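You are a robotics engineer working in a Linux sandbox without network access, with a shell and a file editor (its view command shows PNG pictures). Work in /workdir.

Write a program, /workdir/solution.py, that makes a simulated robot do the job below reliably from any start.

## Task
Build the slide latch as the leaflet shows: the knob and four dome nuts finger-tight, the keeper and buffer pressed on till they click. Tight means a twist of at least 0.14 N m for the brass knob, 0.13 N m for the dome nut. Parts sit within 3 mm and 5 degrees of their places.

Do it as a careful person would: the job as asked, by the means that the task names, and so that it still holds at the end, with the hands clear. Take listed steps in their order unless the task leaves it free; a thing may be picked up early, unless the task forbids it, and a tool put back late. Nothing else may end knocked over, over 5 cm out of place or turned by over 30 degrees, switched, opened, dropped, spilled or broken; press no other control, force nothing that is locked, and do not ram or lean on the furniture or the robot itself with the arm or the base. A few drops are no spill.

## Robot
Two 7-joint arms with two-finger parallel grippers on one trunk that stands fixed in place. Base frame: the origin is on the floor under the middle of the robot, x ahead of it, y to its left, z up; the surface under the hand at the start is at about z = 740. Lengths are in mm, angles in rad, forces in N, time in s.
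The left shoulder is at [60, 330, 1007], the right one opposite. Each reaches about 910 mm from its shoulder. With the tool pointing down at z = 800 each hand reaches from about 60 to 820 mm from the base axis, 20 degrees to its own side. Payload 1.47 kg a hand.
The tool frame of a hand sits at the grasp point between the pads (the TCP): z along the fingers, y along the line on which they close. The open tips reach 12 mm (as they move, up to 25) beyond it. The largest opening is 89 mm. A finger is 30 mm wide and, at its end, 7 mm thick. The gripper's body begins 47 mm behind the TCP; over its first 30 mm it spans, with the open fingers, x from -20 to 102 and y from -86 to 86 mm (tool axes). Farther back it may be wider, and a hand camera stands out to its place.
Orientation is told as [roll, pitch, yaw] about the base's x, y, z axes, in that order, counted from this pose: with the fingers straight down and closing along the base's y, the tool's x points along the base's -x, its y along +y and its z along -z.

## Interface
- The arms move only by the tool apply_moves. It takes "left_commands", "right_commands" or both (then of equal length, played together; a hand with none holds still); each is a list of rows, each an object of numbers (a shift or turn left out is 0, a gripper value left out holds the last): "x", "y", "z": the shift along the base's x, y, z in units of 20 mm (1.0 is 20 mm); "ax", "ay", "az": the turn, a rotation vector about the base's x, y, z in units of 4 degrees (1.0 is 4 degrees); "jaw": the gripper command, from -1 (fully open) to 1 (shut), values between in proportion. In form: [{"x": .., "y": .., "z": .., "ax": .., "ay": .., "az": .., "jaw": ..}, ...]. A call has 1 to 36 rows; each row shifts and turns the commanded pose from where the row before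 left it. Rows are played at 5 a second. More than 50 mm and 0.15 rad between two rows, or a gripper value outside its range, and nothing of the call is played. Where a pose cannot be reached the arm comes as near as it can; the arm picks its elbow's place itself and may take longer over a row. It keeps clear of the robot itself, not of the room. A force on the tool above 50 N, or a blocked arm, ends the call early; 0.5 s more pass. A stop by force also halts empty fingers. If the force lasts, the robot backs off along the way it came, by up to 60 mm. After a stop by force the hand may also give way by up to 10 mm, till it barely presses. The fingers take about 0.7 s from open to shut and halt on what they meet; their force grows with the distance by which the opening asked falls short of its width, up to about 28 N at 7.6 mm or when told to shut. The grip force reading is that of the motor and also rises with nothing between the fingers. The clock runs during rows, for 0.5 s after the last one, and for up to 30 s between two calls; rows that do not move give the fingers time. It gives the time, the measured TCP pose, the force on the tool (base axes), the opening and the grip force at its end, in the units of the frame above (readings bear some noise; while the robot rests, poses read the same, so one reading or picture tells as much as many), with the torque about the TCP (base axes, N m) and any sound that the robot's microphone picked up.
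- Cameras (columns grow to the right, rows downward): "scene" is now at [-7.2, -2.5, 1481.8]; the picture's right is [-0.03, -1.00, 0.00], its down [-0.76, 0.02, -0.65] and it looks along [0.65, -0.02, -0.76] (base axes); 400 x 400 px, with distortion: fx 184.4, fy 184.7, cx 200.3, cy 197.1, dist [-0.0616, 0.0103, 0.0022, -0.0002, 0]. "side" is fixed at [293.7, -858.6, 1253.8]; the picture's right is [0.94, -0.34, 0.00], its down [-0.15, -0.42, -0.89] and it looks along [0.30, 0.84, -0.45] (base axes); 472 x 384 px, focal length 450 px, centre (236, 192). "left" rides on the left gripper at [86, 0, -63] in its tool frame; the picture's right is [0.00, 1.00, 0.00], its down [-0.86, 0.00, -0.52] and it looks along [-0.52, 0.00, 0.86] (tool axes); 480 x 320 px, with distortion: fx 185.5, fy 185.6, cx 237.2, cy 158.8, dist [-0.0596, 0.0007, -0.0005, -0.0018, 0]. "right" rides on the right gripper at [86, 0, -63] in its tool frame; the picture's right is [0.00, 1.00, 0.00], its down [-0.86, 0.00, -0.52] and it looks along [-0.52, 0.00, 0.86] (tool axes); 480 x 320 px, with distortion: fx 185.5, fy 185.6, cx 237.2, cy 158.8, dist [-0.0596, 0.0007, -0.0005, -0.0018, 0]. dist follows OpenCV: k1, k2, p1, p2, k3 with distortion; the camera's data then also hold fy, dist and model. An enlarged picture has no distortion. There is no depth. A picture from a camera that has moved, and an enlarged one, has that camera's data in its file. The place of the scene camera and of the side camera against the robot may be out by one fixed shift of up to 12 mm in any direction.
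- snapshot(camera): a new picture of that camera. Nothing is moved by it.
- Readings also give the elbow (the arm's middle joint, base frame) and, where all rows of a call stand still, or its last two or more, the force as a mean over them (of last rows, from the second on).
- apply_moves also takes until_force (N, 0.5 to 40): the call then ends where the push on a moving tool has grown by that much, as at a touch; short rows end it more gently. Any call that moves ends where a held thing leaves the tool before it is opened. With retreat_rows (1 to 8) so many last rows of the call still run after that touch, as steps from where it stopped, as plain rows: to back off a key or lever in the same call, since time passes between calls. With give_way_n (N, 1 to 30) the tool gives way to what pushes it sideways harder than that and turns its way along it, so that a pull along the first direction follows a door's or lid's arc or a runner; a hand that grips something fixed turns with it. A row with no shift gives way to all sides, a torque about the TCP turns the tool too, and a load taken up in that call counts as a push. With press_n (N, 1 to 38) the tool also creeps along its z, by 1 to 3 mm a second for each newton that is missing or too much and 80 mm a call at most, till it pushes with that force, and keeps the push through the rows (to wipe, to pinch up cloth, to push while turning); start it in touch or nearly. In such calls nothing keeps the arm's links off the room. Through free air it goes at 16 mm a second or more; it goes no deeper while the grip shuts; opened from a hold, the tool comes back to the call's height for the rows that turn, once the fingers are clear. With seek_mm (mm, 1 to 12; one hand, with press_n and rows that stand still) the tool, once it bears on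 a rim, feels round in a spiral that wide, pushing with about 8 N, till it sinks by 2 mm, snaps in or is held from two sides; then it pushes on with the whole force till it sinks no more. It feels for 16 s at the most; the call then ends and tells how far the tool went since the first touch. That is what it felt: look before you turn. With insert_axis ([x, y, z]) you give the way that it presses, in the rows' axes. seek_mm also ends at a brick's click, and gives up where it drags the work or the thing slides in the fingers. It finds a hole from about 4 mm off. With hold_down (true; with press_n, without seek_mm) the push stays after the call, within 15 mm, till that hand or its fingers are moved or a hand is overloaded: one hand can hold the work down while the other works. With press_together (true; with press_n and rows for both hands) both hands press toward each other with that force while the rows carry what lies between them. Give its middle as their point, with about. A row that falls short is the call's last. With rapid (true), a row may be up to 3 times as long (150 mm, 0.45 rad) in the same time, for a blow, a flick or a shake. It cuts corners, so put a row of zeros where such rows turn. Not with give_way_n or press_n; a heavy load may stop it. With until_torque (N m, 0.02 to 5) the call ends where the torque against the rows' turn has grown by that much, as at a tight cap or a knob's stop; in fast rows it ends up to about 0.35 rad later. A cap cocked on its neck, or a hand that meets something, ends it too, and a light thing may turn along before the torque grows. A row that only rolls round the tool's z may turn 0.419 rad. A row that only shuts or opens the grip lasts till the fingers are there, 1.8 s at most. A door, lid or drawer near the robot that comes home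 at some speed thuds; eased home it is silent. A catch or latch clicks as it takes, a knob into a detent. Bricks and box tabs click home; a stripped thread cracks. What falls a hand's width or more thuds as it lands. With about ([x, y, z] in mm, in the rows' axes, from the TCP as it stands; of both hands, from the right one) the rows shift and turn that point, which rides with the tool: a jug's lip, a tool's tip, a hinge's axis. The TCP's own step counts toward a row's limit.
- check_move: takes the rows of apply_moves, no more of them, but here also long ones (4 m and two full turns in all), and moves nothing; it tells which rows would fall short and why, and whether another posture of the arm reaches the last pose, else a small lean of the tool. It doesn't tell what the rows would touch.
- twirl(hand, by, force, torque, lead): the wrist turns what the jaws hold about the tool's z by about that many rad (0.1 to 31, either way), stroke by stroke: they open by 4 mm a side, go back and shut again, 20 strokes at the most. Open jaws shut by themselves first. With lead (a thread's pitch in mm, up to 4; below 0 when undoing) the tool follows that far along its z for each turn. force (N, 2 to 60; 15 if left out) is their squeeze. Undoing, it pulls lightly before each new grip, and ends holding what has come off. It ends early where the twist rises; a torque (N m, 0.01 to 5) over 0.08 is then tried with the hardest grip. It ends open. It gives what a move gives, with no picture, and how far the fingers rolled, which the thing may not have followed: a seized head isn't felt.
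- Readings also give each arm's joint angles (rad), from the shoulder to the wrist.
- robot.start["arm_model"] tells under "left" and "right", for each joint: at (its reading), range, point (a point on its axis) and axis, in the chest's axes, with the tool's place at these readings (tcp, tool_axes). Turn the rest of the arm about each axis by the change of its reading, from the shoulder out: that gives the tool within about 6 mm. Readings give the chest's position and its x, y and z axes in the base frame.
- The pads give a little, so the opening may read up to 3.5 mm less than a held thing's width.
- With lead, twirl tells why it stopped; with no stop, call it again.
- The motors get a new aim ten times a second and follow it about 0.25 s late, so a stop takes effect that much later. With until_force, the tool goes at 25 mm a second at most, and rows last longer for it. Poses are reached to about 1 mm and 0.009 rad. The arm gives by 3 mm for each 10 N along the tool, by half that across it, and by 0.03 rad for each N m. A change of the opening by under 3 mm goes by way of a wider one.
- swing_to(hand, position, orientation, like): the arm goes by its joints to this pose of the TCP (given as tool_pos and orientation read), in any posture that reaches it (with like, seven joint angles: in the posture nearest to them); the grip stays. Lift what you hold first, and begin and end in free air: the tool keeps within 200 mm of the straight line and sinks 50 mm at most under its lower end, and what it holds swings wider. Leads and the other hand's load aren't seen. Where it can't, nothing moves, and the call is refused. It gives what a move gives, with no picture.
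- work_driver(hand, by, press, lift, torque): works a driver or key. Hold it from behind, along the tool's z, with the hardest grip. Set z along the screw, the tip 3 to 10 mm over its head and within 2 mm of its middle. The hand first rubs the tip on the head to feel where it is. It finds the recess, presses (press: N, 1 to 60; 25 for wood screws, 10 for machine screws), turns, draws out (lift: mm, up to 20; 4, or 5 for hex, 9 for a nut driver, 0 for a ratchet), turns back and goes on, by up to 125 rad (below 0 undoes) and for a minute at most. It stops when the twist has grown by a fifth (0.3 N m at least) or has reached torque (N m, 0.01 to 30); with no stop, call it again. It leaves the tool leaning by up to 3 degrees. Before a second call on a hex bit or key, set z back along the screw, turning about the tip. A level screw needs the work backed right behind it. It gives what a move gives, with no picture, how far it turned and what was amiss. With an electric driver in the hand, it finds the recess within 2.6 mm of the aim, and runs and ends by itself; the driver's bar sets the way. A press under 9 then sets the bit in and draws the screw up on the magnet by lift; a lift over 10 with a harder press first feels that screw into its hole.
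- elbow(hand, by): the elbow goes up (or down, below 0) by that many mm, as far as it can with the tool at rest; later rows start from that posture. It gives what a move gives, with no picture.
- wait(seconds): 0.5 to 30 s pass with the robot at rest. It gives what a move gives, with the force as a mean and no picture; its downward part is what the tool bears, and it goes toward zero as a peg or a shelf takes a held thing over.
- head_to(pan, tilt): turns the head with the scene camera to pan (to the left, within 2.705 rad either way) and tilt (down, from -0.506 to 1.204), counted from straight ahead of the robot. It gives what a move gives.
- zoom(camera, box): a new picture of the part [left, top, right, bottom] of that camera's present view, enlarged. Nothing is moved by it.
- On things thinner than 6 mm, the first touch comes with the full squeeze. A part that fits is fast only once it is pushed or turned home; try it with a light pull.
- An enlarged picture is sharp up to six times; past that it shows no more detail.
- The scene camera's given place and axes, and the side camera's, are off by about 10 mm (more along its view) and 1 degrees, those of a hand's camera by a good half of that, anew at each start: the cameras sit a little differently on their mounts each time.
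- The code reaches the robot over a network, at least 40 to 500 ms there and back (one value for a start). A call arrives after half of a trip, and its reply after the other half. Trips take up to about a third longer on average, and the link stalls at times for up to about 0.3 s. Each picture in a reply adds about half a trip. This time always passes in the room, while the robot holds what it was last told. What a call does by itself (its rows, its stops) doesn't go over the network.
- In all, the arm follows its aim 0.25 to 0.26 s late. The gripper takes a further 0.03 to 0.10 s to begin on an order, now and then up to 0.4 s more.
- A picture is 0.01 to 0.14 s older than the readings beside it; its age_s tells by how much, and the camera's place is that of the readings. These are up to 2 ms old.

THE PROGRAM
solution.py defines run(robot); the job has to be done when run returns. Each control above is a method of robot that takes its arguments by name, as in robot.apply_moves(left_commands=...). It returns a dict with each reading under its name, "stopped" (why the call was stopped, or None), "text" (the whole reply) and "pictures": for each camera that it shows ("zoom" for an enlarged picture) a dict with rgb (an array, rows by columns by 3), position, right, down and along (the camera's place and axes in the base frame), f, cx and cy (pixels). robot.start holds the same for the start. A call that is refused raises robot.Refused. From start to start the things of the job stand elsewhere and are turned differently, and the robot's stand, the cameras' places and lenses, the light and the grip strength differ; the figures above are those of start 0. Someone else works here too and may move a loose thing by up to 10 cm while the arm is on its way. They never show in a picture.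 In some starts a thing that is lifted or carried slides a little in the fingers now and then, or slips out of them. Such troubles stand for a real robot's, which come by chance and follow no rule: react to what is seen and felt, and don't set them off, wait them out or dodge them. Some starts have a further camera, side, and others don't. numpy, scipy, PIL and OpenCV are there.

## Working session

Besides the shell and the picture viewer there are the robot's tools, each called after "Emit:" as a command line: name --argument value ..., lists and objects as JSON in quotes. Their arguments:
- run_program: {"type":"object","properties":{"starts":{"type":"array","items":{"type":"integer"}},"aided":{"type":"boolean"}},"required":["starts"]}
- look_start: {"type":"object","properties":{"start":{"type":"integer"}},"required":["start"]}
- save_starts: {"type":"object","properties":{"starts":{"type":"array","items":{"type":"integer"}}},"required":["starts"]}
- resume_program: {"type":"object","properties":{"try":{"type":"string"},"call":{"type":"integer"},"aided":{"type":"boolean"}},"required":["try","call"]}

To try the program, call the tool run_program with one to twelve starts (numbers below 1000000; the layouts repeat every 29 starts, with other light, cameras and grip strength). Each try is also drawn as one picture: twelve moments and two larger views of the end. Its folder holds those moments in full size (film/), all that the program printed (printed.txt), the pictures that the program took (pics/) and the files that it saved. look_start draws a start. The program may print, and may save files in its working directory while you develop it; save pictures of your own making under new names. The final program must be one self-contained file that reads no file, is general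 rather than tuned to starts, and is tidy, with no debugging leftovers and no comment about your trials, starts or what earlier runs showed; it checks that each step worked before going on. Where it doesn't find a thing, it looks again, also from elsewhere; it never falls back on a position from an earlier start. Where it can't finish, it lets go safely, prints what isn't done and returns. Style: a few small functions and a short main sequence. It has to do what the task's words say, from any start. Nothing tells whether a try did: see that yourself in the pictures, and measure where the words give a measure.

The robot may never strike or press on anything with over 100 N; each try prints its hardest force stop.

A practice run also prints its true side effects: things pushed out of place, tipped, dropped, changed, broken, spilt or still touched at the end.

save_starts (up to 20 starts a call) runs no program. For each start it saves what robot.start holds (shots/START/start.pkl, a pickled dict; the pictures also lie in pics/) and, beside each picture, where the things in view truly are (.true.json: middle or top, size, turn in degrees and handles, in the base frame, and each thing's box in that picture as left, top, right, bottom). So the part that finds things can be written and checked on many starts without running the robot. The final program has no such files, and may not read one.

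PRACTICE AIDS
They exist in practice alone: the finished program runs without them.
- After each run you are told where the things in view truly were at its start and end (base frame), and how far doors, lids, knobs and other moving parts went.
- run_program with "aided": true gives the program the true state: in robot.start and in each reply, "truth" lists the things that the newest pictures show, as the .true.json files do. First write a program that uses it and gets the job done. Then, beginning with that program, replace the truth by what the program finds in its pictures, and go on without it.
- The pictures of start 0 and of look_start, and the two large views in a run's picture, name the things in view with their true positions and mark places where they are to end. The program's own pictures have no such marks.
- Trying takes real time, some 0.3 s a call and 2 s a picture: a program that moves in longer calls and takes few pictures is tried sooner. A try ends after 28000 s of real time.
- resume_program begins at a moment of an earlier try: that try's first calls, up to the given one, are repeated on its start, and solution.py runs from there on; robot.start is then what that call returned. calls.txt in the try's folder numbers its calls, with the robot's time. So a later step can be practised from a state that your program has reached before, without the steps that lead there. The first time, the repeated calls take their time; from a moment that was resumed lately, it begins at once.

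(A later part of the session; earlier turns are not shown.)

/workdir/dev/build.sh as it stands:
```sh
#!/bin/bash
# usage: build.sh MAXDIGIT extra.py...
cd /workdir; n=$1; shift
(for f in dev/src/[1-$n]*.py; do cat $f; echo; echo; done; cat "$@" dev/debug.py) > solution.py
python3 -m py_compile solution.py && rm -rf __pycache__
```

```bash
cd /workdir; cat dev/src/8_handling.py; cat dev/debug.py dev/dbg1.py dev/dbg0.py
```

```text
# ---------------------------------------------------------------- moving and looking about

def travel(arm, bench, target, opening=None):
    """Takes the hand and its load to the target, above all that stands in the way."""
    for other in arm.link.arms:
        if other is not arm:
            park(other, bench)
    if arm.locked:
        arm.play(arm.path(raised(arm.pose, 60), 10))
        arm.untangle()
    points, gap, step = hand_points(round(opening or arm.opening)), 35, 35
    if arm.load:
        points, gap, step = np.vstack([points, carry(arm.load.hold, lattice(arm.load.part.kind.bounds, 6))]), 18, 20
    heights = Room(bench).wide
    poses = [arm.pose] + arm.path(target, step)
    needs = np.array([pose[2, 3] + max(0, gap - clearance(heights, pose, points)) for pose in poses])
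    apart = np.abs(np.arange(len(poses)) - np.arange(len(poses))[:, None])
    levels = (needs - 0.8 * step * np.maximum(apart - 1, 0)).max(1)
    way = [raised(pose, level - pose[2, 3]) for pose, level in zip(poses, levels)]
    down = [raised(target, height) for height in np.arange(0, levels[-1] - target[2, 3], 0.8 * step)[::-1]]
    arm.follow([arm.drawn_in(pose) for pose in arm.path(way[0], step) + way[1:] + down], opening)


def park(arm, bench):
    if not arm.parked:
        travel(arm, bench, arm.rest)
    if arm.tangled:
        arm.untangle()


def nearest(arms, y):
    return min(arms, key=lambda arm: abs(y - arm.shoulder[1]))


def hover(arms, bench, x, y, z):
    """Brings a hand's camera to this place, looking down; gives the arm and the pose meant for it."""
    arm, pose = nearest(arms, y), frame(yaw=PI, pitch=0.35) @ DOWN
    pose[:3, 3] = (max(x, 350), y, z) - (pose @ arm.mount)[:3, 3]
    if arm.tangled:
        park(arm, bench)
    travel(arm, bench, pose, 60)
    return arm, pose


def look_down(arms, bench, x, y, height=340):
    """Scans the table around a place from above."""
    arm, _ = hover(arms, bench, x, y, TABLE_Z + height)
    bench.scan(arm.look(carry(arm.pose @ arm.mount, box((-70, 70), (-80, 20), (100,))), bench.fixed()))


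def survey(arms, bench, columns, rows, height):
    for index, column in enumerate(columns):
        for row in rows[::(-1) ** index]:
            look_down(arms, bench, bench.base[0, 3] + row, bench.base[1, 3] + column, height)
    debug("survey", [(part.kind.name, *part.pose[:2, 3].round().astype(int).tolist()) for part in bench.loose])


def overview(arms, bench):
    """A picture of the whole base, always from the same place."""
    arm, pose = hover(arms, bench, *raised(bench.base, 240)[:3, 3])
    arm.settle(pose, 1)
    return arm.look(carry(bench.base, box((-160, 160), (-70, 70), (0,))))


def look_around(arms, bench, part):
    """Close views of a part's place from three sides."""
    point, size = part.middle, part.kind.size
    arm, heights = nearest(arms, point[1]), Room(bench).wide
    around = point + box(*[(-0.5 * size - 18, 0.5 * size + 18)] * 2, (0,))
    others = [other for other in bench.loose if other is not part and norm(other.middle - point) > 15]
    views = []
    for spin in (-1.7, 0, 1.7):
        poses = (arm.viewpoint(point, distance + size / 3, spin, -0.1) for distance in (150, 190, 240, 300))
        pose = next((pose for pose in poses if clearance(heights, pose, hand_points(FULL_OPENING)) > 20), None)
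        if pose is not None:
            travel(arm, bench, pose, FULL_OPENING)
            views.append(arm.look(around, sum((other.solids for other in others), bench.fixed())))
    return views


def examine(arms, bench, part):
    """Looks closely how a part lies near its place, and notes that; tells whether it is there."""
    views, place = look_around(arms, bench, part), part.middle[:2]
    bench.forget(part)
    share = identify(part, views, bench.fixed()) if views else 0
    debug("  examined", part.kind.name, round(share, 2), part.middle, "tilt", round(np.degrees(tilt_of(part.pose))))
    if share < 0.67:
        bench.searched.append(place)
        return False
    if tilt_of(part.pose) < 0.1 and part.pose[2, 3] < TABLE_Z + 2:
        part.pose = frame(*part.pose[:2, 3], TABLE_Z, yaw_of(part.pose))
    bench.add(part)
    return True


def find(arms, bench, kind):
    """The loose part of this kind to take next. If none is known, it looks at what else lies about, then all over."""
    def cost(part):
        return plan_pick(arms, Room(bench, part), part, bench.seat(kind)).cost

    for thorough in (False, True):
        if thorough:
            survey(arms, bench, (-260, -100, 60, 220, 380), (110, -50, -210), 290)
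        for part in sorted((part for part in bench.loose if part.kind is kind), key=cost):
            if kind not in bench.mishaps or examine(arms, bench, part):
                return part
        for x, y in bench.strays(kind, thorough):
            part = Part(kind, kind.lying(frame(), x, y, TABLE_Z))
            if examine(arms, bench, part):
                return part
    raise Trouble(f"no {kind.name} is to be seen")


# ---------------------------------------------------------------- taking and leaving parts

HOVER = 40


class Load:
    """A part that a hand has just closed on, and its pose in the tool frame."""

    def __init__(self, part, grip):
        self.part, self.grip, self.arm, self.hold = part, grip, grip.arm, grip.hold
        self.width = self.arm.opening
        self.opening = min(max(self.width, grip.handle.width) + grip.handle.play, FULL_OPENING)  # to let go
        self.share = 0.0  # how much of its edges showed when it was taken

    @property
    def pose(self):
        return self.arm.pose @ self.hold

    @property
    def held(self):
        return self.arm.opening > 2

    def tool_for(self, pose):
        return pose @ inv(self.hold)

    def check(self):
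        if not self.held:
            raise Trouble(f"the {self.part.kind.name} has left the fingers")

    def look(self, bench):
        """Looks whether the part has slid between the pads."""
        kind = self.part.kind
        view = self.arm.look(Part(kind, self.pose).surroundings(10), bench.solids())
        self.check()
        tool, pivot = self.arm.pose, frame(z=tip_depth(self.width) - 4)

        def slid(x):
            return pivot @ nudge(x) @ inv(pivot) @ self.hold

        options = []
        for drop in (0, 2.5, 5):
            start = np.array([0, 0, drop, 0, 0, 0])
            x, share = fit(kind.shape, [view], lambda x, _: tool @ slid(start + x), (0.2, 0.2, 1, 0.003, 0.03, 0.003),
                           (1.5, 1, 1, 0.7, 0.5, 0.5))
            options.append((share - 0.06 * (drop > 0) - 0.01 * drop, slid(start + x)))
        share, hold = max(options, key=lambda option: option[0])
        debug("  in hand", round(share, 2), round(self.share, 2), (hold - self.hold)[:3, 3], 1000 * turn_between(self.hold, hold))
        if share < min(0.5, 0.7 * self.share):
            raise Trouble(f"the {kind.name} sits askew in the fingers")
        self.hold = hold

    def bring(self, bench, pose, height):
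        """Carries the part to this height over the pose, or one that looks the same; gives that pose."""
        room = Room(bench)
        for _ in range(3):
            cost, pose = room.best_turn(self.arm, self.part.kind, self.hold, self.width, pose)
            if cost == np.inf:
                break
            hold = self.hold
            travel(self.arm, bench, self.tool_for(raised(pose, height)))
            self.look(bench)
            if norm(shift_between(hold, self.hold)) < 1.5 and norm(turn_between(hold, self.hold)) < 0.04:
                return pose
        raise Trouble(f"the {self.part.kind.name} cannot be put down as it is held")

    def comes_free(self):
        """Lifts the part gently off whatever it lies on; tells whether it came."""
        return not holds(self.arm, 9) and not self.arm.feel(raised(self.arm.pose, 28), 9, 3)

    def release(self, bench, pose=None):
        """Lets go, and notes that the part now lies at this pose, or else where it was held."""
        self.arm.relax()
        self.part.pose = self.pose if pose is None else pose
        bench.add(self.part)
        self.arm.set_jaws(self.opening)
        self.arm.load = None
        if abs(self.arm.pose[2, 1]) > 0.3:
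            self.arm.feel(withdrawn(self.arm.pose), 8, 4)
        self.arm.move(raised(self.arm.pose, HOVER), 15)


def holds(arm, force=5):
    """Tries a light pull."""
    arm.relax(1.5)
    start = arm.pose
    stopped = arm.feel(raised(start, 8), force, 0.6)
    debug("  pull", stopped, shift_between(start, arm.pose), arm.read("contact_force"), arm.link.sounds[-2:])
    return stopped or shift_between(start, arm.pose)[2] < 3.5


def approach(arms, bench, part):
    """Brings a hand over the part and looks till the part is seen twice in one place; gives the plan."""
    kind, room = part.kind, Room(bench, part)
    plan = plan_pick(arms, room, part, bench.seat(kind))
    for looks in range(5):
        if plan.cost == np.inf:
            raise Trouble(f"no hand can get at the {kind.name}")
        arm, before = plan.grip.arm, part.pose
        if arm.tangled and not looks:
            park(arm, bench)
        travel(arm, bench, raised(part.pose @ plan.grip.pose, HOVER), plan.grip.opening)
        if not part.upright:
            return plan
        share = spot(part, arm.look(part.surroundings(14), bench.solids(part)))
        debug("  spot", kind.name, arm.side, part.pose[:2, 3], round(share, 2), (part.pose - before)[:2, 3], round(yaw_of(inv(before) @ part.pose), 2), 'tilt', plan.grip.tilt, 'cost', round(plan.cost, 1))
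        if share < 0.5:
            bench.forget(part)
            raise Trouble(f"the {kind.name} is not where it was")
        if room.grip_cost(plan.grip, part.pose) > room.grip_cost(plan.grip, before) + 0.5:
            plan = plan_pick(arms, room, part, bench.seat(kind))
        elif looks and norm(shift_between(before, part.pose)) < 1.5:
            return plan
    raise Trouble(f"the {kind.name} does not lie still")


def close_on(arm, target):
    """Lowers the open hand from just above the target, and shuts it there."""
    arm.settle(raised(target, min(HOVER, arm.pose[2, 3] - target[2, 3])), 1.2)
    if arm.feel(raised(target, 2), 5, 3):
        raise Trouble("something is in the fingers' way")
    arm.settle(target, 0.8)
    arm.set_jaws(0)


def take(bench, part, plan):
    """Takes the part, from just above it. If it is to go straight to its seat, looks just how it is held."""
    grip, arm = plan.grip, plan.grip.arm
    bench.tried.append(part.pose @ grip.pose)
    close_on(arm, part.pose @ grip.pose)
    debug("  closed", arm.opening, round(grip.handle.width, 1), round(grip.tilt, 2), round(tilt_of(arm.pose @ DOWN), 2), type(grip).__name__)
    if not grip.fits(arm.opening):
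        raise Trouble(f"the fingers missed the {part.kind.name}")
    load = Load(part, grip)
    if not plan.detours:
        load.share = spot(part, arm.look(part.surroundings(10), bench.solids(part)), 8)
        debug("  taken", arm.opening, arm.read("finger_force"), round(load.share, 2), (inv(arm.pose) @ part.pose - inv(grip.pose))[:3, 3])
        load.hold = inv(arm.pose) @ part.pose
        if load.share < 0.5:
            raise Trouble(f"the {part.kind.name} is not between the pads as it should be")
    bench.forget(part)
    arm.load = load
    return load


def set_aside(arms, bench, load):
    """Sets the part down on a free place of the table, as near to upright as its grip allows."""
    place, tool = plan_spot(arms, bench, load)
    debug("  aside", place[:2, 3], "drop", round(Part(load.part.kind, tool @ load.hold).middle[2] - Part(load.part.kind, place).middle[2], 1), "tilt", round(np.degrees(tilt_of(place))), round(np.degrees(tilt_of(tool @ load.hold))), "hand", round(tilt_of(tool @ DOWN), 2))
    travel(load.arm, bench, raised(tool, 16))
    load.check()
    load.arm.feel(tool, 4)
    load.release(bench, place)


# ---------------------------------------------------------------- joining

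def lower(load, seat, force=5):
    """Lowers the part till it meets something; gives its height over the seat."""
    load.arm.feel(raised(load.arm.pose, seat[2, 3] - load.pose[2, 3] - 2 - force / 3), force, 1)
    load.check()
    debug("  lower", force, (load.pose - seat)[:3, 3], load.arm.read("contact_force"), load.arm.link.sounds[-1:])
    return load.pose[2, 3] - seat[2, 3]


def seek(load):
    """Feels round for the hole, with the part bearing on its rim."""
    load.arm.play([load.arm.pose], press_n=9, seek_mm=3, insert_axis=PLUMB)
    debug("  seek")
    load.arm.relax()


def drop_in(load, seat):
    if lower(load, seat) < 1.3:
        return True
    seek(load)
    return lower(load, seat) < 1.6


def start_thread(load, seat):
    lower(load, seat, 4)
    turns = [turned(load.arm.pose, load.pose[:3, 3], (0, 0, -turn)) for turn in np.linspace(0, FIRST_TURN, 6)]
    load.arm.play(turns, press_n=4, insert_axis=PLUMB)
    debug("  turned", (load.pose - seat)[:3, 3], load.arm.read("contact_force"))
    return holds(load.arm)


def click_in(load, seat):
    sounds = load.arm.link.sounds
    for force in (5, 9, 12, 15):
        if "snap" not in sounds[-1:] and lower(load, seat, force) > 3 and force == 12:
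            seek(load)
    return holds(load.arm) and "snap" in sounds[-1:]


JOINTS = {"loose": drop_in, "thread": start_thread, "snap": click_in}


def join(bench, load):
    """Puts the part on its seat and lets go."""
    kind, arm = load.part.kind, load.arm
    arm.link.sounds.clear()
    for _ in range(3):
        seat = load.bring(bench, bench.seat(kind), kind.entry + 8)
        arm.move(load.tool_for(raised(seat, kind.entry)), 5)
        arm.settle(load.tool_for(raised(seat, kind.entry)), 0.6)
        if JOINTS[kind.joint](load, seat):
            load.release(bench, frame(*seat[:3, 3], yaw_of(load.pose)))
            return
        arm.move(raised(arm.pose, kind.entry + 8), 5)
    raise Trouble(f"the {kind.name} does not go onto its seat")


# ---------------------------------------------------------------- screwing

TIGHT = 0.19


class Stroke:
    """A hand's way round the axis of a threaded part."""

    def __init__(self, grip, part, angle):
        self.grip, self.arm, self.angle = grip, grip.arm, angle
        self.axis, self.start = part.pose[:3, 3], part.pose @ grip.pose

    @property
    def done(self):
        return wrap(yaw_of(self.start @ DOWN) - yaw_of(self.arm.pose @ DOWN) - self.angle / 2) + self.angle / 2

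    def arc(self, end, step):
        turns = np.linspace(self.done, end, int(abs(end - self.done) / step) + 2)[1:]
        return [turned(self.start, self.axis, (0, 0, -turn)) for turn in turns]

    def twist(self):
        """The torque in N m with which the hand tightens the part."""
        lever = (self.arm.pose[:3, 3] - self.axis) / 1000
        return (self.arm.read("ft_torque") + np.cross(lever, self.arm.read("contact_force")))[2]

    def regrip(self):
        self.arm.play(self.arc(0, 0.35) + [self.start] * 2 + [0], rapid=True)

    def turn(self):
        """Turns the part to the end of the stroke, or till it is tight, and lets go; tells whether it is tight."""
        for _ in range(4):
            way = self.arc(self.angle, 0.3)
            if not self.arm.play(way + way[-1:] * 2 + [self.grip.opening], until_torque=0.15, rapid=True):
                return False
            tight = self.creep()
            if tight or self.done > self.angle - 0.05:
                break
        self.arm.set_jaws(self.grip.opening)
        return tight

    def creep(self):
        """Turns on bit by bit while the twist grows; tells whether it has got up to TIGHT."""
        twists = []
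        while self.done < self.angle + 0.5 and len(twists) < 16 and (len(twists) < 5 or np.mean(twists[-3:]) > 0.04):
            self.arm.play(self.arc(self.done + 0.045, 1))
            twists.append(self.twist())
            if len(twists) > 2 and np.mean(twists[-3:]) > TIGHT:
                debug("  creep", round(self.done, 2), np.array(twists), self.arm.opening)
                return True
        debug("  creep in vain", round(self.done, 2), np.array(twists), self.arm.opening)
        return False


def tighten(arms, bench, part):
    """Runs a started nut or knob down its thread, stroke by stroke, till it is tight."""
    grip, angle = plan_strokes(arms, Room(bench, part), part)
    arm, stroke = grip.arm, Stroke(grip, part, angle)
    debug("  strokes", arm.side, grip.tilt, round(np.degrees(angle)))
    travel(arm, bench, raised(stroke.start, HOVER), grip.opening)
    close_on(arm, stroke.start)
    for count in range(int(7 * 2 * PI / angle)):
        if abs(arm.opening - grip.handle.width) > 3.2:
            raise Trouble(f"the fingers missed the {part.kind.name}")
        debug("    stroke", count, arm.opening, arm.read("contact_force"), (arm.pose - stroke.start)[:3, 3])
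        tight = stroke.turn()
        part.pose = frame(*stroke.axis, yaw_of(arm.pose @ inv(grip.pose)))
        if tight:
            debug("  tight after", round((count * angle + stroke.done) / 2 / PI, 2), "turns")
            arm.move(raised(arm.pose, HOVER), 15)
            return
        stroke.regrip()
    raise Trouble(f"the {part.kind.name} does not come tight")
# ================================================================ development harness
import pickle as _pickle, time as _time, traceback as _tb, copy as _copy
np.set_printoptions(precision=2, suppress=True, linewidth=200)


class Recorder:
    def __init__(self, robot):
        self._r = robot; self.start = robot.start; self.Refused = robot.Refused; self.log = []
        if 'left' not in (self.start.get('pictures') or {}):
            lens = dict(f=185.5, cx=237.2, cy=158.8, dist=[-0.06, 0.0007], rgb=np.zeros((320, 480, 3), np.uint8))
            self.start = dict(self.start, pictures=dict(left=lens, right=lens))

    def __getattr__(self, name):
        def call(**kw):
            try:
                reply = getattr(self._r, name)(**kw)
            except self._r.Refused as e:
                self.log.append((name, kw, str(e)))
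                raise
            self.log.append((name, kw, dict(reply, pictures={k: dict(p, rgb=None) for k, p in (reply.get('pictures') or {}).items()})))
            return reply
        return call


_run = run
_VIEWS = []
_look = Arm.look


def _logged_look(self, points, screens=()):
    import sys
    v = _look(self, points, screens)
    f = sys._getframe(1); L = f.f_locals
    part = L.get('part')
    _VIEWS.append(dict(n=len(REC.log), side=self.side, who=f.f_code.co_name, focal=v.focal, centre=v.centre, camera=v.camera,
                       screens=v.screens, tool=self.pose, opening=self.opening, kind=part and part.kind.name, pose=part and part.pose.copy(),
                       base=L['bench'].base if 'bench' in L else None))
    return v


Arm.look = _logged_look


def run(robot):
    global REC
    REC = rec = Recorder(robot)
    t0 = _time.time()
    try:
        _run(rec)
    except Exception:
        _tb.print_exc(file=__import__('sys').stdout)
    finally:
        if type(robot).__name__ != 'Replay':
            _pickle.dump((robot.start, rec.log), open('log.pkl', 'wb'))
            _pickle.dump(_VIEWS, open('views.pkl', 'wb'))
        print('calls', len(rec.log), 'pictures', sum(n == 'zoom' for n, _, _ in rec.log), 'real s', round(_time.time() - t0))
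VERBOSE = True
_DBG = None
def debug(*a):
    global _DBG
    if _DBG is None: _DBG = open('debug.txt', 'w', buffering=1)
    print(f'[{len(REC.log)}]' if 'REC' in globals() else '', *a, file=_DBG)
_print = print
def print(*a, **k):
    if 'file' in k: return _print(*a, **k)
    debug('!!', *a)
    if not str(a[0]).startswith('Trouble'): _print(*a, **k)
NAMES={'liner':'nylon liner','slide bar':'slide bar','guide':'bolt guide','dome nut':'dome nut','knob':'brass knob','buffer':'rubber buffer','keeper':'brass keeper'}
def truth():
    return next(r for n,_,r in REC.log[::-1] if n=='zoom').get('truth',[])
_examine = examine
def examine(arms, bench, part):
    import time
    t0 = time.time(); guess = part.middle
    found = _examine(arms, bench, part)
    T = [t for t in truth() if t['name'] == NAMES[part.kind.name]]
    if T:
        t = min(T, key=lambda t: norm(t['centre'] - part.middle))
        debug('    truth', t['centre'], 'tilt', t['tilt'], 'yaw', t['yaw'], 'guess', guess.round(), f'{time.time()-t0:.0f}s')
    return found
_set_up0 = set_up
def set_up(arms):
    global BENCH, ARMS
    ARMS = arms; BENCH = _set_up0(arms); return BENCH
_run0 = run
def run(robot):
    _run0(robot)
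    arms, bench = ARMS, BENCH
    try:
        overview(arms, bench); T = truth(); bad = []; park(arms[0], bench); park(arms[1], bench); worst = 0
        for (kind, seat), z in zip(STEPS, (780,780,785,786,786,806,806,806,806,807,784,786)):
            p = (bench.base @ seat)[:2, 3]
            d = min([norm(t['centre'][:2] - p) for t in T if t['name'] == NAMES[kind.name] and abs(t['centre'][2] - z) < 1.6 and t['tilt'] < 4], default=99)
            worst = max(worst, d)
            if d > 2.5: bad.append(kind.name)
        print('RESULT', 'ok' if not bad else bad, 'worst', round(worst, 1), 't', arms[0].link.state['clock'])
    except Trouble as e: print('RESULT unknown', e)
VERBOSE = False
def debug(*a):
    if VERBOSE or not str(a[0]).startswith("    ?"):
        print(f'[{len(REC.log)}]' if 'REC' in globals() else '', *a)
```

```bash
cd /workdir; dev/build.sh 9 dev/dbg1.py; cp -r dev/src dev/src_033; wc solution.py; cat dev/brief.sh; df -h /workdir | tail -1
```

```text
 2033 11478 93052 solution.py
#!/bin/bash
grep -E "INJECT|!!|examined|truth|aside|closed.* [0-9.]+ (0\.[3-9]|1\.)|in place" runs/$1/debug.txt | python3 -c "
import sys,re
out=[]
for l in sys.stdin:
    l=re.sub(r'\s+',' ',l.strip()); l=re.sub(r'(\d)\.\d*([ \]])',r'\1\2',l) if 'truth' in l else l
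    if 'truth' in l: out[-1]+=' |'+re.sub(r'guess.*','',l.split('truth')[1])
    else: out.append(l.replace('Trouble: ','').replace('examined','ex')[:110])
last=None
for l in out:
    k=l.split('] ',1)[1]
    if k!=last and 'left the tool)' not in l: print(l)
    last=k
" | tail -n +${3:-1} | head -${2:-70}
/dev/vda        252G  2.9G   79G   4% /
```

Emit:
run_program --starts '[91,92,93,94,95,96,97,98,99,100,101,116]' --aided true

```text
start 91: the program ran to its end; ended at 1258 s after 684 calls; force stops 0; side effects: none; picture: runs/033_start91/film.png
truly, at the start (base frame, mm): nylon liner middle [476.0, 53.0, 748.0], turned -87.0 degrees; bolt guide middle [632.0, 363.0, 751.0], turned -135.0 degrees; nylon liner middle [390.0, 239.0, 748.0], turned -24.0 degrees; bolt guide middle [700.0, 217.0, 751.0], turned -101.0 degrees; slide bar middle [556.0, 32.0, 748.0], turned 88.0 degrees; brass knob middle [684.0, -200.0, 760.0], turned 9.0 degrees; dome nut middle [506.0, 110.0, 749.0], turned -121.0 degrees; dome nut middle [494.0, -275.0, 749.0], turned 152.0 degrees; dome nut middle [443.0, -271.0, 749.0], turned 171.0 degrees; brass keeper middle [451.0, -154.0, 751.0], turned 129.0 degrees; rubber buffer middle [452.0, 253.0, 749.0], turned 52.0 degrees; cracked wheel middle [545.0, 380.0, 751.0], turned -90.0 degrees; axle nut middle [620.0, 491.0, 826.0], turned -90.0 degrees
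truly, at the end (base frame, mm): nylon liner middle [625.0, 15.0, 780.0], turned -90.0 degrees; bolt guide middle [625.0, 15.0, 786.0], turned -91.0 degrees; nylon liner middle [624.0, -75.0, 780.0], turned -90.0 degrees; bolt guide middle [625.0, -75.0, 786.0], turned -91.0 degrees; slide bar middle [625.0, -30.0, 785.0], turned 89.0 degrees; brass knob middle [625.0, -30.0, 807.0], turned 141.0 degrees; dome nut middle [653.0, 15.0, 806.0], turned 14.0 degrees; dome nut middle [597.0, 15.0, 806.0], turned -73.0 degrees; dome nut middle [597.0, -75.0, 806.0], turned 7.0 degrees; dome nut middle [653.0, -75.0, 806.0], turned -77.0 degrees; brass keeper middle [625.0, -138.0, 786.0], turned 90.0 degrees; rubber buffer middle [625.0, 86.0, 784.0], turned -8.0 degrees; combination spanner middle [460.0, 545.0, 757.0], turned -90.0 degrees; spanner rest middle [460.0, 545.0, 747.0], turned -90.0 degrees; axle nut middle [620.0, 491.0, 826.0], turned -90.0 degrees; cracked wheel middle [545.0, 380.0, 751.0], turned -90.0 degrees
RESULT ok worst 1.1 t 1257.9
calls 684 pictures 108 real s 1029

start 92: the program ran to its end; ended at 1280 s after 629 calls; force stops 0; side effects: none; picture: runs/033_start92/film.png
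truly, at the start (base frame, mm): nylon liner middle [665.0, 147.0, 748.0], turned 18.0 degrees; bolt guide middle [359.0, 270.0, 751.0], turned 65.0 degrees; nylon liner middle [489.0, 216.0, 748.0], turned -114.0 degrees; bolt guide middle [685.0, 255.0, 751.0], turned -150.0 degrees; slide bar middle [486.0, -62.0, 748.0], turned 84.0 degrees; brass knob middle [417.0, -217.0, 760.0], turned 34.0 degrees; dome nut middle [617.0, -251.0, 749.0], turned 19.0 degrees; dome nut middle [382.0, -325.0, 749.0], turned -96.0 degrees; dome nut middle [368.0, -277.0, 749.0], turned 123.0 degrees; dome nut middle [681.0, -160.0, 749.0], turned 137.0 degrees; brass keeper middle [357.0, -59.0, 751.0], turned 63.0 degrees; rubber buffer middle [711.0, 27.0, 749.0], turned 177.0 degrees; cracked wheel middle [495.0, 380.0, 751.0], turned -90.0 degrees; axle nut middle [570.0, 491.0, 826.0], turned -90.0 degrees
truly, at the end (base frame, mm): nylon liner middle [575.0, -75.0, 780.0], turned 89.0 degrees; bolt guide middle [575.0, -75.0, 786.0], turned 89.0 degrees; nylon liner middle [575.0, 15.0, 780.0], turned -91.0 degrees; bolt guide middle [575.0, 15.0, 786.0], turned -90.0 degrees; slide bar middle [575.0, -30.0, 785.0], turned 89.0 degrees; brass knob middle [575.0, -30.0, 807.0], turned 125.0 degrees; dome nut middle [547.0, 15.0, 806.0], turned -166.0 degrees; dome nut middle [603.0, 15.0, 806.0], turned 74.0 degrees; dome nut middle [603.0, -75.0, 806.0], turned -115.0 degrees; dome nut middle [547.0, -75.0, 806.0], turned -133.0 degrees; brass keeper middle [575.0, -138.0, 786.0], turned 90.0 degrees; rubber buffer middle [575.0, 86.0, 784.0], turned -65.0 degrees; combination spanner middle [410.0, 545.0, 757.0], turned -90.0 degrees; spanner rest middle [410.0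, 545.0, 747.0], turned -90.0 degrees; axle nut middle [570.0, 491.0, 826.0], turned -90.0 degrees; cheek plate middle [570.0, 523.0, 818.0], turned -90.0 degrees
RESULT ok worst 0.2 t 1280.2
calls 629 pictures 106 real s 930

start 93: the program ran to its end; ended at 1350 s after 652 calls; force stops 0; side effects: none; picture: runs/033_start93/film.png
truly, at the start (base frame, mm): nylon liner middle [717.0, 156.0, 748.0], turned 53.0 degrees; bolt guide middle [506.0, 197.0, 751.0], turned -74.0 degrees; nylon liner middle [430.0, 76.0, 748.0], turned -180.0 degrees; bolt guide middle [543.0, 99.0, 751.0], turned -158.0 degrees; slide bar middle [471.0, -52.0, 748.0], turned 82.0 degrees; brass knob middle [664.0, -259.0, 760.0], turned 68.0 degrees; dome nut middle [485.0, 76.0, 749.0], turned -3.0 degrees; dome nut middle [547.0, -132.0, 749.0], turned 29.0 degrees; dome nut middle [569.0, -83.0, 749.0], turned 126.0 degrees; dome nut middle [731.0, -325.0, 749.0], turned 124.0 degrees; brass keeper middle [546.0, -252.0, 751.0], turned 61.0 degrees; rubber buffer middle [788.0, 312.0, 749.0], turned -17.0 degrees; cracked wheel middle [595.0, 380.0, 751.0], turned -90.0 degrees
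truly, at the end (base frame, mm): nylon liner middle [675.0, -75.0, 780.0], turned 90.0 degrees; bolt guide middle [676.0, -75.0, 786.0], turned -90.0 degrees; nylon liner middle [675.0, 15.0, 780.0], turned -91.0 degrees; bolt guide middle [675.0, 15.0, 786.0], turned -90.0 degrees; slide bar middle [675.0, -29.0, 785.0], turned 89.0 degrees; brass knob middle [675.0, -29.0, 807.0], turned 142.0 degrees; dome nut middle [703.0, 15.0, 806.0], turned 109.0 degrees; dome nut middle [703.0, -75.0, 806.0], turned 169.0 degrees; dome nut middle [647.0, 15.0, 806.0], turned -138.0 degrees; dome nut middle [647.0, -75.0, 806.0], turned -78.0 degrees; brass keeper middle [675.0, -138.0, 786.0], turned 90.0 degrees; rubber buffer middle [675.0, 86.0, 784.0], turned -107.0 degrees; combination spanner middle [510.0, 545.0, 757.0], turned -90.0 degrees; spanner rest middle [510.0, 545.0, 747.0], turned -90.0 degrees; cracked wheel middle [595.0, 380.0, 751.0], turned -90.0 degrees; axle nut middle [670.0, 491.0, 826.0], turned -90.0 degrees
RESULT ok worst 1.1 t 1349.3
calls 652 pictures 102 real s 1006

start 94: the program ran to its end; ended at 1462 s after 814 calls; force stops 0; side effects: none; picture: runs/033_start94/film.png
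truly, at the start (base frame, mm): nylon liner middle [832.0, 167.0, 748.0], turned -57.0 degrees; bolt guide middle [724.0, 111.0, 751.0], turned 57.0 degrees; nylon liner middle [641.0, 16.0, 748.0], turned -76.0 degrees; bolt guide middle [615.0, 93.0, 751.0], turned 152.0 degrees; slide bar middle [814.0, -107.0, 748.0], turned 103.0 degrees; brass knob middle [641.0, -146.0, 760.0], turned 44.0 degrees; dome nut middle [594.0, -339.0, 749.0], turned -156.0 degrees; dome nut middle [598.0, -67.0, 749.0], turned -158.0 degrees; dome nut middle [526.0, -180.0, 749.0], turned -43.0 degrees; dome nut middle [551.0, -92.0, 749.0], turned -98.0 degrees; brass keeper middle [747.0, -336.0, 751.0], turned 112.0 degrees; rubber buffer middle [562.0, -247.0, 749.0], turned 86.0 degrees; cracked wheel middle [645.0, 280.0, 751.0], turned -90.0 degrees; axle nut middle [720.0, 391.0, 826.0], turned -90.0 degrees; combination spanner middle [560.0, 445.0, 757.0], turned -90.0 degrees
truly, at the end (base frame, mm): nylon liner middle [725.0, -175.0, 780.0], turned -91.0 degrees; bolt guide middle [726.0, -175.0, 786.0], turned 90.0 degrees; nylon liner middle [725.0, -85.0, 780.0], turned -91.0 degrees; bolt guide middle [725.0, -85.0, 786.0], turned 90.0 degrees; slide bar middle [725.0, -129.0, 785.0], turned 89.0 degrees; brass knob middle [725.0, -129.0, 807.0], turned 116.0 degrees; dome nut middle [697.0, -85.0, 806.0], turned -13.0 degrees; dome nut middle [753.0, -175.0, 806.0], turned -12.0 degrees; dome nut middle [753.0, -85.0, 806.0], turned 108.0 degrees; dome nut middle [697.0, -175.0, 806.0], turned 41.0 degrees; brass keeper middle [725.0, -238.0, 786.0], turned -90.0 degrees; rubber buffer middle [725.0, -14.0, 784.0], turned 143.0 degrees; combination spanner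 middle [560.0, 445.0, 757.0], turned -90.0 degrees; spanner rest middle [560.0, 445.0, 747.0], turned -90.0 degrees; scrap tray middle [570.0, 670.0, 754.0], turned -90.0 degrees; axle nut middle [720.0, 455.0, 826.0], turned -90.0 degrees
RESULT ok worst 1.1 t 1461.7
calls 814 pictures 125 real s 1170

start 95: the program ran to its end; ended at 1101 s after 628 calls; force stops 0; side effects: none; picture: runs/033_start95/film.png
truly, at the start (base frame, mm): nylon liner middle [514.0, 166.0, 748.0], turned 0.0 degrees; bolt guide middle [680.0, -159.0, 751.0], turned -20.0 degrees; nylon liner middle [362.0, 234.0, 748.0], turned -174.0 degrees; bolt guide middle [676.0, 172.0, 751.0], turned 101.0 degrees; slide bar middle [491.0, -16.0, 748.0], turned 68.0 degrees; brass knob middle [602.0, -310.0, 760.0], turned -109.0 degrees; dome nut middle [398.0, -141.0, 749.0], turned 148.0 degrees; dome nut middle [380.0, -296.0, 749.0], turned 91.0 degrees; dome nut middle [336.0, 28.0, 749.0], turned -163.0 degrees; dome nut middle [444.0, -203.0, 749.0], turned -81.0 degrees; brass keeper middle [516.0, -334.0, 751.0], turned -7.0 degrees; rubber buffer middle [349.0, -51.0, 749.0], turned -109.0 degrees; cracked wheel middle [495.0, 280.0, 751.0], turned -90.0 degrees; axle nut middle [570.0, 391.0, 826.0], turned -90.0 degrees; cheek plate middle [570.0, 423.0, 818.0], turned -90.0 degrees; axle nut middle [570.0, 455.0, 826.0], turned -90.0 degrees
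truly, at the end (base frame, mm): nylon liner middle [574.0, -175.0, 780.0], turned -90.0 degrees; bolt guide middle [575.0, -84.0, 786.0], turned -90.0 degrees; nylon liner middle [575.0, -85.0, 780.0], turned -91.0 degrees; bolt guide middle [574.0, -175.0, 786.0], turned -91.0 degrees; slide bar middle [575.0, -131.0, 785.0], turned 89.0 degrees; brass knob middle [575.0, -131.0, 807.0], turned -127.0 degrees; dome nut middle [547.0, -85.0, 806.0], turned -137.0 degrees; dome nut middle [547.0, -175.0, 806.0], turned -74.0 degrees; dome nut middle [603.0, -175.0, 806.0], turned -78.0 degrees; dome nut middle [603.0, -85.0, 806.0], turned 39.0 degrees; brass keeper middle [575.0, -238.0, 786.0], turned 90.0 degrees; rubber buffer middle [575.0, -14.0, 784.0], turned -82.0 degrees; combination spanner middle [410.0, 445.0, 757.0], turned -90.0 degrees; spanner rest middle [410.0, 445.0, 747.0], turned -90.0 degrees; axle nut middle [570.0, 455.0, 826.0], turned -90.0 degrees; cheek plate middle [570.0, 423.0, 818.0], turned -90.0 degrees
RESULT ok worst 1.0 t 1101.4
calls 628 pictures 105 real s 850

start 96: the program ran to its end; ended at 1195 s after 665 calls; force stops 0; side effects: none; picture: runs/033_start96/film.png
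truly, at the start (base frame, mm): nylon liner middle [753.0, 88.0, 748.0], turned -51.0 degrees; bolt guide middle [545.0, 281.0, 751.0], turned 22.0 degrees; nylon liner middle [458.0, -5.0, 748.0], turned -59.0 degrees; bolt guide middle [764.0, 273.0, 751.0], turned -46.0 degrees; slide bar middle [551.0, 108.0, 748.0], turned 127.0 degrees; brass knob middle [865.0, -217.0, 760.0], turned 124.0 degrees; dome nut middle [431.0, -154.0, 749.0], turned -29.0 degrees; dome nut middle [649.0, -270.0, 749.0], turned -146.0 degrees; dome nut middle [458.0, -326.0, 749.0], turned 156.0 degrees; dome nut middle [759.0, -183.0, 749.0], turned 137.0 degrees; brass keeper middle [587.0, -48.0, 751.0], turned -24.0 degrees; rubber buffer middle [514.0, -80.0, 749.0], turned 24.0 degrees; cracked wheel middle [595.0, 380.0, 751.0], turned -90.0 degrees
truly, at the end (base frame, mm): nylon liner middle [674.0, -74.0, 780.0], turned -90.0 degrees; bolt guide middle [675.0, 15.0, 786.0], turned 90.0 degrees; nylon liner middle [675.0, 15.0, 780.0], turned -91.0 degrees; bolt guide middle [674.0, -75.0, 786.0], turned -90.0 degrees; slide bar middle [675.0, -30.0, 785.0], turned 89.0 degrees; brass knob middle [675.0, -30.0, 807.0], turned -132.0 degrees; dome nut middle [703.0, 15.0, 806.0], turned 131.0 degrees; dome nut middle [647.0, 15.0, 806.0], turned -11.0 degrees; dome nut middle [703.0, -75.0, 806.0], turned -74.0 degrees; dome nut middle [647.0, -75.0, 806.0], turned -76.0 degrees; brass keeper middle [675.0, -138.0, 786.0], turned -90.0 degrees; rubber buffer middle [675.0, 86.0, 784.0], turned -2.0 degrees; combination spanner middle [510.0, 545.0, 757.0], turned -90.0 degrees; spanner rest middle [510.0, 545.0, 747.0], turned -90.0 degrees; cracked wheel middle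 [595.0, 380.0, 751.0], turned -90.0 degrees; axle nut middle [670.0, 491.0, 826.0], turned -90.0 degrees
RESULT ok worst 1.4 t 1195.2
calls 665 pictures 102 real s 915

start 97: the program ran to its end; ended at 1386 s after 667 calls; force stops 0; side effects: none; picture: runs/033_start97/film.png
truly, at the start (base frame, mm): nylon liner middle [666.0, -36.0, 748.0], turned -107.0 degrees; bolt guide middle [425.0, 180.0, 751.0], turned 80.0 degrees; nylon liner middle [587.0, 251.0, 748.0], turned -153.0 degrees; bolt guide middle [531.0, 170.0, 751.0], turned -27.0 degrees; slide bar middle [449.0, -9.0, 748.0], turned 41.0 degrees; brass knob middle [334.0, -192.0, 760.0], turned 73.0 degrees; dome nut middle [408.0, -196.0, 749.0], turned 142.0 degrees; dome nut middle [454.0, -175.0, 749.0], turned -159.0 degrees; dome nut middle [639.0, -364.0, 749.0], turned -12.0 degrees; dome nut middle [679.0, -326.0, 749.0], turned -169.0 degrees; brass keeper middle [466.0, -283.0, 751.0], turned -63.0 degrees; rubber buffer middle [693.0, 41.0, 749.0], turned 151.0 degrees; cracked wheel middle [495.0, 330.0, 751.0], turned -90.0 degrees
truly, at the end (base frame, mm): nylon liner middle [575.0, -125.0, 780.0], turned 89.0 degrees; bolt guide middle [576.0, -125.0, 786.0], turned -90.0 degrees; nylon liner middle [576.0, -35.0, 780.0], turned -91.0 degrees; bolt guide middle [575.0, -35.0, 786.0], turned 89.0 degrees; slide bar middle [575.0, -81.0, 785.0], turned 89.0 degrees; brass knob middle [575.0, -81.0, 807.0], turned 116.0 degrees; dome nut middle [603.0, -35.0, 806.0], turned -77.0 degrees; dome nut middle [603.0, -125.0, 806.0], turned -23.0 degrees; dome nut middle [547.0, -35.0, 806.0], turned 132.0 degrees; dome nut middle [547.0, -125.0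, 806.0], turned 40.0 degrees; brass keeper middle [575.0, -188.0, 786.0], turned -91.0 degrees; rubber buffer middle [575.0, 36.0, 784.0], turned 60.0 degrees; combination spanner middle [410.0, 495.0, 757.0], turned -90.0 degrees; spanner rest middle [410.0, 495.0, 747.0], turned -90.0 degrees; axle nut middle [570.0, 505.0, 826.0], turned -90.0 degrees; axle nut middle [570.0, 441.0, 826.0], turned -90.0 degrees
RESULT ok worst 1.1 t 1385.4
calls 667 pictures 106 real s 1022

start 98: the program ran to its end; ended at 1194 s after 630 calls; force stops 0; side effects: none; picture: runs/033_start98/film.png
truly, at the start (base frame, mm): nylon liner middle [410.0, -128.0, 748.0], turned -90.0 degrees; bolt guide middle [600.0, 315.0, 751.0], turned -123.0 degrees; nylon liner middle [412.0, 132.0, 748.0], turned -20.0 degrees; bolt guide middle [424.0, 334.0, 751.0], turned -160.0 degrees; slide bar middle [460.0, 24.0, 748.0], turned 161.0 degrees; brass knob middle [484.0, -238.0, 760.0], turned 72.0 degrees; dome nut middle [545.0, -50.0, 749.0], turned -104.0 degrees; dome nut middle [524.0, -134.0, 749.0], turned -174.0 degrees; dome nut middle [610.0, -154.0, 749.0], turned 95.0 degrees; dome nut middle [585.0, -309.0, 749.0], turned 74.0 degrees; brass keeper middle [698.0, -189.0, 751.0], turned 143.0 degrees; rubber buffer middle [497.0, 191.0, 749.0], turned 70.0 degrees
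truly, at the end (base frame, mm): nylon liner middle [625.0, -25.0, 780.0], turned -91.0 degrees; bolt guide middle [625.0, -25.0, 786.0], turned -91.0 degrees; nylon liner middle [625.0, 65.0, 780.0], turned 89.0 degrees; bolt guide middle [625.0, 66.0, 786.0], turned -90.0 degrees; slide bar middle [625.0, 20.0, 785.0], turned 89.0 degrees; brass knob middle [625.0, 20.0, 807.0], turned 174.0 degrees; dome nut middle [597.0, 65.0, 806.0], turned -5.0 degrees; dome nut middle [653.0, 65.0, 806.0], turned -40.0 degrees; dome nut middle [597.0, -25.0, 806.0], turned -172.0 degrees; dome nut middle [653.0, -25.0, 806.0], turned -131.0 degrees; brass keeper middle [625.0, -88.0, 786.0], turned 90.0 degrees; rubber buffer middle [625.0, 136.0, 784.0], turned 41.0 degrees; combination spanner middle [460.0, 595.0, 757.0], turned -90.0 degrees; spanner rest middle [460.0, 595.0, 747.0], turned -90.0 degrees; cracked wheel middle [545.0, 430.0, 751.0], turned -90.0 degrees; axle nut middle [620.0, 541.0, 826.0], turned -90.0 degrees
RESULT ok worst 1.0 t 1194.1
calls 630 pictures 110 real s 899

start 99: the program ran to its end; ended at 1275 s after 705 calls; force stops 0; side effects: none; picture: runs/033_start99/film.png
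truly, at the start (base frame, mm): nylon liner middle [757.0, 377.0, 748.0], turned -78.0 degrees; bolt guide middle [413.0, 290.0, 751.0], turned 118.0 degrees; nylon liner middle [661.0, 228.0, 748.0], turned 34.0 degrees; bolt guide middle [563.0, 232.0, 751.0], turned 109.0 degrees; slide bar middle [536.0, -67.0, 748.0], turned 74.0 degrees; brass knob middle [463.0, -220.0, 760.0], turned 118.0 degrees; dome nut middle [668.0, -221.0, 749.0], turned -135.0 degrees; dome nut middle [399.0, 75.0, 749.0], turned 108.0 degrees; dome nut middle [411.0, -197.0, 749.0], turned -67.0 degrees; dome nut middle [663.0, -157.0, 749.0], turned 108.0 degrees; brass keeper middle [599.0, -224.0, 751.0], turned -124.0 degrees; rubber buffer middle [479.0, 73.0, 749.0], turned -132.0 degrees; cracked wheel middle [545.0, 430.0, 751.0], turned -90.0 degrees
truly, at the end (base frame, mm): nylon liner middle [624.0, -25.0, 780.0], turned -90.0 degrees; bolt guide middle [625.0, -25.0, 786.0], turned -90.0 degrees; nylon liner middle [625.0, 65.0, 780.0], turned 90.0 degrees; bolt guide middle [624.0, 65.0, 786.0], turned 90.0 degrees; slide bar middle [625.0, 19.0, 785.0], turned 89.0 degrees; brass knob middle [625.0, 19.0, 807.0], turned 164.0 degrees; dome nut middle [597.0, 65.0, 806.0], turned 5.0 degrees; dome nut middle [653.0, 65.0, 806.0], turned -116.0 degrees; dome nut middle [653.0, -25.0, 806.0], turned 48.0 degrees; dome nut middle [597.0, -25.0, 806.0], turned -173.0 degrees; brass keeper middle [625.0, -88.0, 786.0], turned -90.0 degrees; rubber buffer middle [625.0, 136.0, 784.0], turned -102.0 degrees; combination spanner middle [460.0, 595.0, 757.0], turned -90.0 degrees; spanner rest middle [460.0, 595.0, 747.0], turned -90.0 degrees; cracked wheel middle [545.0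, 430.0, 751.0], turned -90.0 degrees; axle nut middle [620.0, 541.0, 826.0], turned -90.0 degrees
RESULT ok worst 1.1 t 1275.2
calls 705 pictures 115 real s 929

start 100: the program ran to its end; ended at 1168 s after 625 calls; force stops 0; side effects: none; picture: runs/033_start100/film.png
truly, at the start (base frame, mm): nylon liner middle [440.0, -52.0, 748.0], turned 21.0 degrees; bolt guide middle [539.0, 136.0, 751.0], turned 173.0 degrees; nylon liner middle [761.0, 242.0, 748.0], turned -170.0 degrees; bolt guide middle [668.0, 286.0, 751.0], turned -48.0 degrees; slide bar middle [544.0, -38.0, 748.0], turned -67.0 degrees; brass knob middle [494.0, -198.0, 760.0], turned -175.0 degrees; dome nut middle [610.0, 140.0, 749.0], turned 126.0 degrees; dome nut middle [482.0, -302.0, 749.0], turned 64.0 degrees; dome nut middle [605.0, -218.0, 749.0], turned -163.0 degrees; dome nut middle [556.0, -251.0, 749.0], turned 123.0 degrees; brass keeper middle [766.0, -74.0, 751.0], turned 90.0 degrees; rubber buffer middle [468.0, 198.0, 749.0], turned -28.0 degrees
truly, at the end (base frame, mm): nylon liner middle [675.0, 15.0, 780.0], turned 90.0 degrees; bolt guide middle [675.0, 14.0, 786.0], turned -90.0 degrees; nylon liner middle [674.0, -76.0, 780.0], turned -90.0 degrees; bolt guide middle [675.0, -75.0, 786.0], turned -90.0 degrees; slide bar middle [675.0, -30.0, 785.0], turned -91.0 degrees; brass knob middle [675.0, -30.0, 807.0], turned -132.0 degrees; dome nut middle [703.0, 15.0, 806.0], turned -66.0 degrees; dome nut middle [647.0, -75.0, 806.0], turned -138.0 degrees; dome nut middle [647.0, 15.0, 806.0], turned 13.0 degrees; dome nut middle [703.0, -75.0, 806.0], turned -137.0 degrees; brass keeper middle [675.0, -138.0, 786.0],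 turned 90.0 degrees; rubber buffer middle [675.0, 86.0, 784.0], turned -59.0 degrees; combination spanner middle [510.0, 545.0, 757.0], turned -90.0 degrees; spanner rest middle [510.0, 545.0, 747.0], turned -90.0 degrees; cracked wheel middle [595.0, 380.0, 751.0], turned -90.0 degrees; cheek plate middle [670.0, 523.0, 818.0], turned -90.0 degrees
RESULT ok worst 1.4 t 1167.9
calls 625 pictures 94 real s 838

start 101: the program ran to its end; ended at 1249 s after 734 calls; force stops 0; side effects: none; picture: runs/033_start101/film.png
truly, at the start (base frame, mm): nylon liner middle [342.0, 181.0, 748.0], turned -146.0 degrees; bolt guide middle [435.0, 87.0, 751.0], turned 92.0 degrees; nylon liner middle [533.0, 278.0, 748.0], turned -27.0 degrees; bolt guide middle [526.0, 183.0, 751.0], turned 49.0 degrees; slide bar middle [417.0, -38.0, 748.0], turned 81.0 degrees; brass knob middle [662.0, -56.0, 760.0], turned 108.0 degrees; dome nut middle [496.0, -44.0, 749.0], turned -35.0 degrees; dome nut middle [449.0, -230.0, 749.0], turned -67.0 degrees; dome nut middle [364.0, -251.0, 749.0], turned 177.0 degrees; dome nut middle [640.0, -320.0, 749.0], turned -49.0 degrees; brass keeper middle [614.0, -256.0, 751.0], turned -73.0 degrees; rubber buffer middle [341.0, 99.0, 749.0], turned -164.0 degrees; cracked wheel middle [495.0, 380.0, 751.0], turned -90.0 degrees; axle nut middle [570.0, 491.0, 826.0], turned -90.0 degrees; cheek plate middle [570.0, 523.0, 818.0], turned -90.0 degrees
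truly, at the end (base frame, mm): nylon liner middle [575.0, 15.0, 780.0], turned -90.0 degrees; bolt guide middle [575.0, -75.0, 786.0], turned 89.0 degrees; nylon liner middle [575.0, -75.0, 780.0], turned -91.0 degrees; bolt guide middle [574.0, 14.0, 786.0], turned 90.0 degrees; slide bar middle [575.0, -30.0, 785.0], turned 90.0 degrees; brass knob middle [575.0, -30.0, 807.0], turned 158.0 degrees; dome nut middle [547.0, -75.0, 806.0], turned 108.0 degrees; dome nut middle [603.0, -75.0, 806.0], turned 111.0 degrees; dome nut middle [603.0, 15.0, 806.0], turned -45.0 degrees; dome nut middle [547.0, 15.0, 806.0], turned 109.0 degrees; brass keeper middle [575.0, -138.0, 786.0], turned -90.0 degrees; rubber buffer middle [575.0, 86.0, 784.0], turned 163.0 degrees; combination spanner middle [410.0, 545.0, 757.0], turned -90.0 degrees; spanner rest middle [410.0, 545.0, 747.0], turned -90.0 degrees; axle nut middle [570.0, 491.0, 826.0], turned -90.0 degrees; cheek plate middle [570.0, 523.0, 818.0], turned -90.0 degrees
RESULT ok worst 1.4 t 1249.3
calls 734 pictures 104 real s 956

start 116: the program ran to its end; ended at 1392 s after 771 calls; force stops 0; side effects: none; picture: runs/033_start116/film.png
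truly, at the start (base frame, mm): nylon liner middle [495.0, -68.0, 748.0], turned -167.0 degrees; bolt guide middle [716.0, 259.0, 751.0], turned -80.0 degrees; nylon liner middle [610.0, 223.0, 748.0], turned -26.0 degrees; bolt guide middle [467.0, 253.0, 751.0], turned -43.0 degrees; slide bar middle [531.0, 64.0, 748.0], turned -3.0 degrees; brass knob middle [578.0, -161.0, 760.0], turned 136.0 degrees; dome nut middle [737.0, -402.0, 749.0], turned -113.0 degrees; dome nut middle [532.0, -271.0, 749.0], turned 36.0 degrees; dome nut middle [454.0, -375.0, 749.0], turned -82.0 degrees; dome nut middle [767.0, -38.0, 749.0], turned -167.0 degrees; brass keeper middle [634.0, -304.0, 751.0], turned -136.0 degrees; rubber buffer middle [500.0, -149.0, 749.0], turned 167.0 degrees; cracked wheel middle [595.0, 330.0, 751.0], turned -90.0 degrees; axle nut middle [670.0, 441.0, 826.0], turned -90.0 degrees
truly, at the end (base frame, mm): nylon liner middle [676.0, -35.0, 780.0], turned 89.0 degrees; bolt guide middle [675.0, -125.0, 786.0], turned -91.0 degrees; nylon liner middle [675.0, -125.0, 780.0], turned -91.0 degrees; bolt guide middle [676.0, -35.0, 786.0], turned -90.0 degrees; slide bar middle [675.0, -80.0, 785.0], turned 89.0 degrees; brass knob middle [675.0, -80.0, 807.0], turned -179.0 degrees; dome nut middle [647.0, -35.0, 806.0], turned 67.0 degrees; dome nut middle [703.0, -125.0, 806.0], turned 159.0 degrees; dome nut middle [703.0, -35.0, 806.0], turned 49.0 degrees; dome nut middle [647.0, -125.0, 806.0], turned -21.0 degrees; brass keeper middle [675.0, -188.0, 786.0], turned -90.0 degrees; rubber buffer middle [675.0, 36.0, 784.0], turned 167.0 degrees; combination spanner middle [510.0, 495.0, 757.0], turned -90.0 degrees; spanner rest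 middle [510.0, 495.0, 747.0], turned -90.0 degrees; axle nut middle [670.0, 505.0, 826.0], turned -90.0 degrees; axle nut middle [670.0, 441.0, 826.0], turned -90.0 degrees
RESULT ok worst 1.0 t 1392.3
calls 771 pictures 136 real s 1069
```

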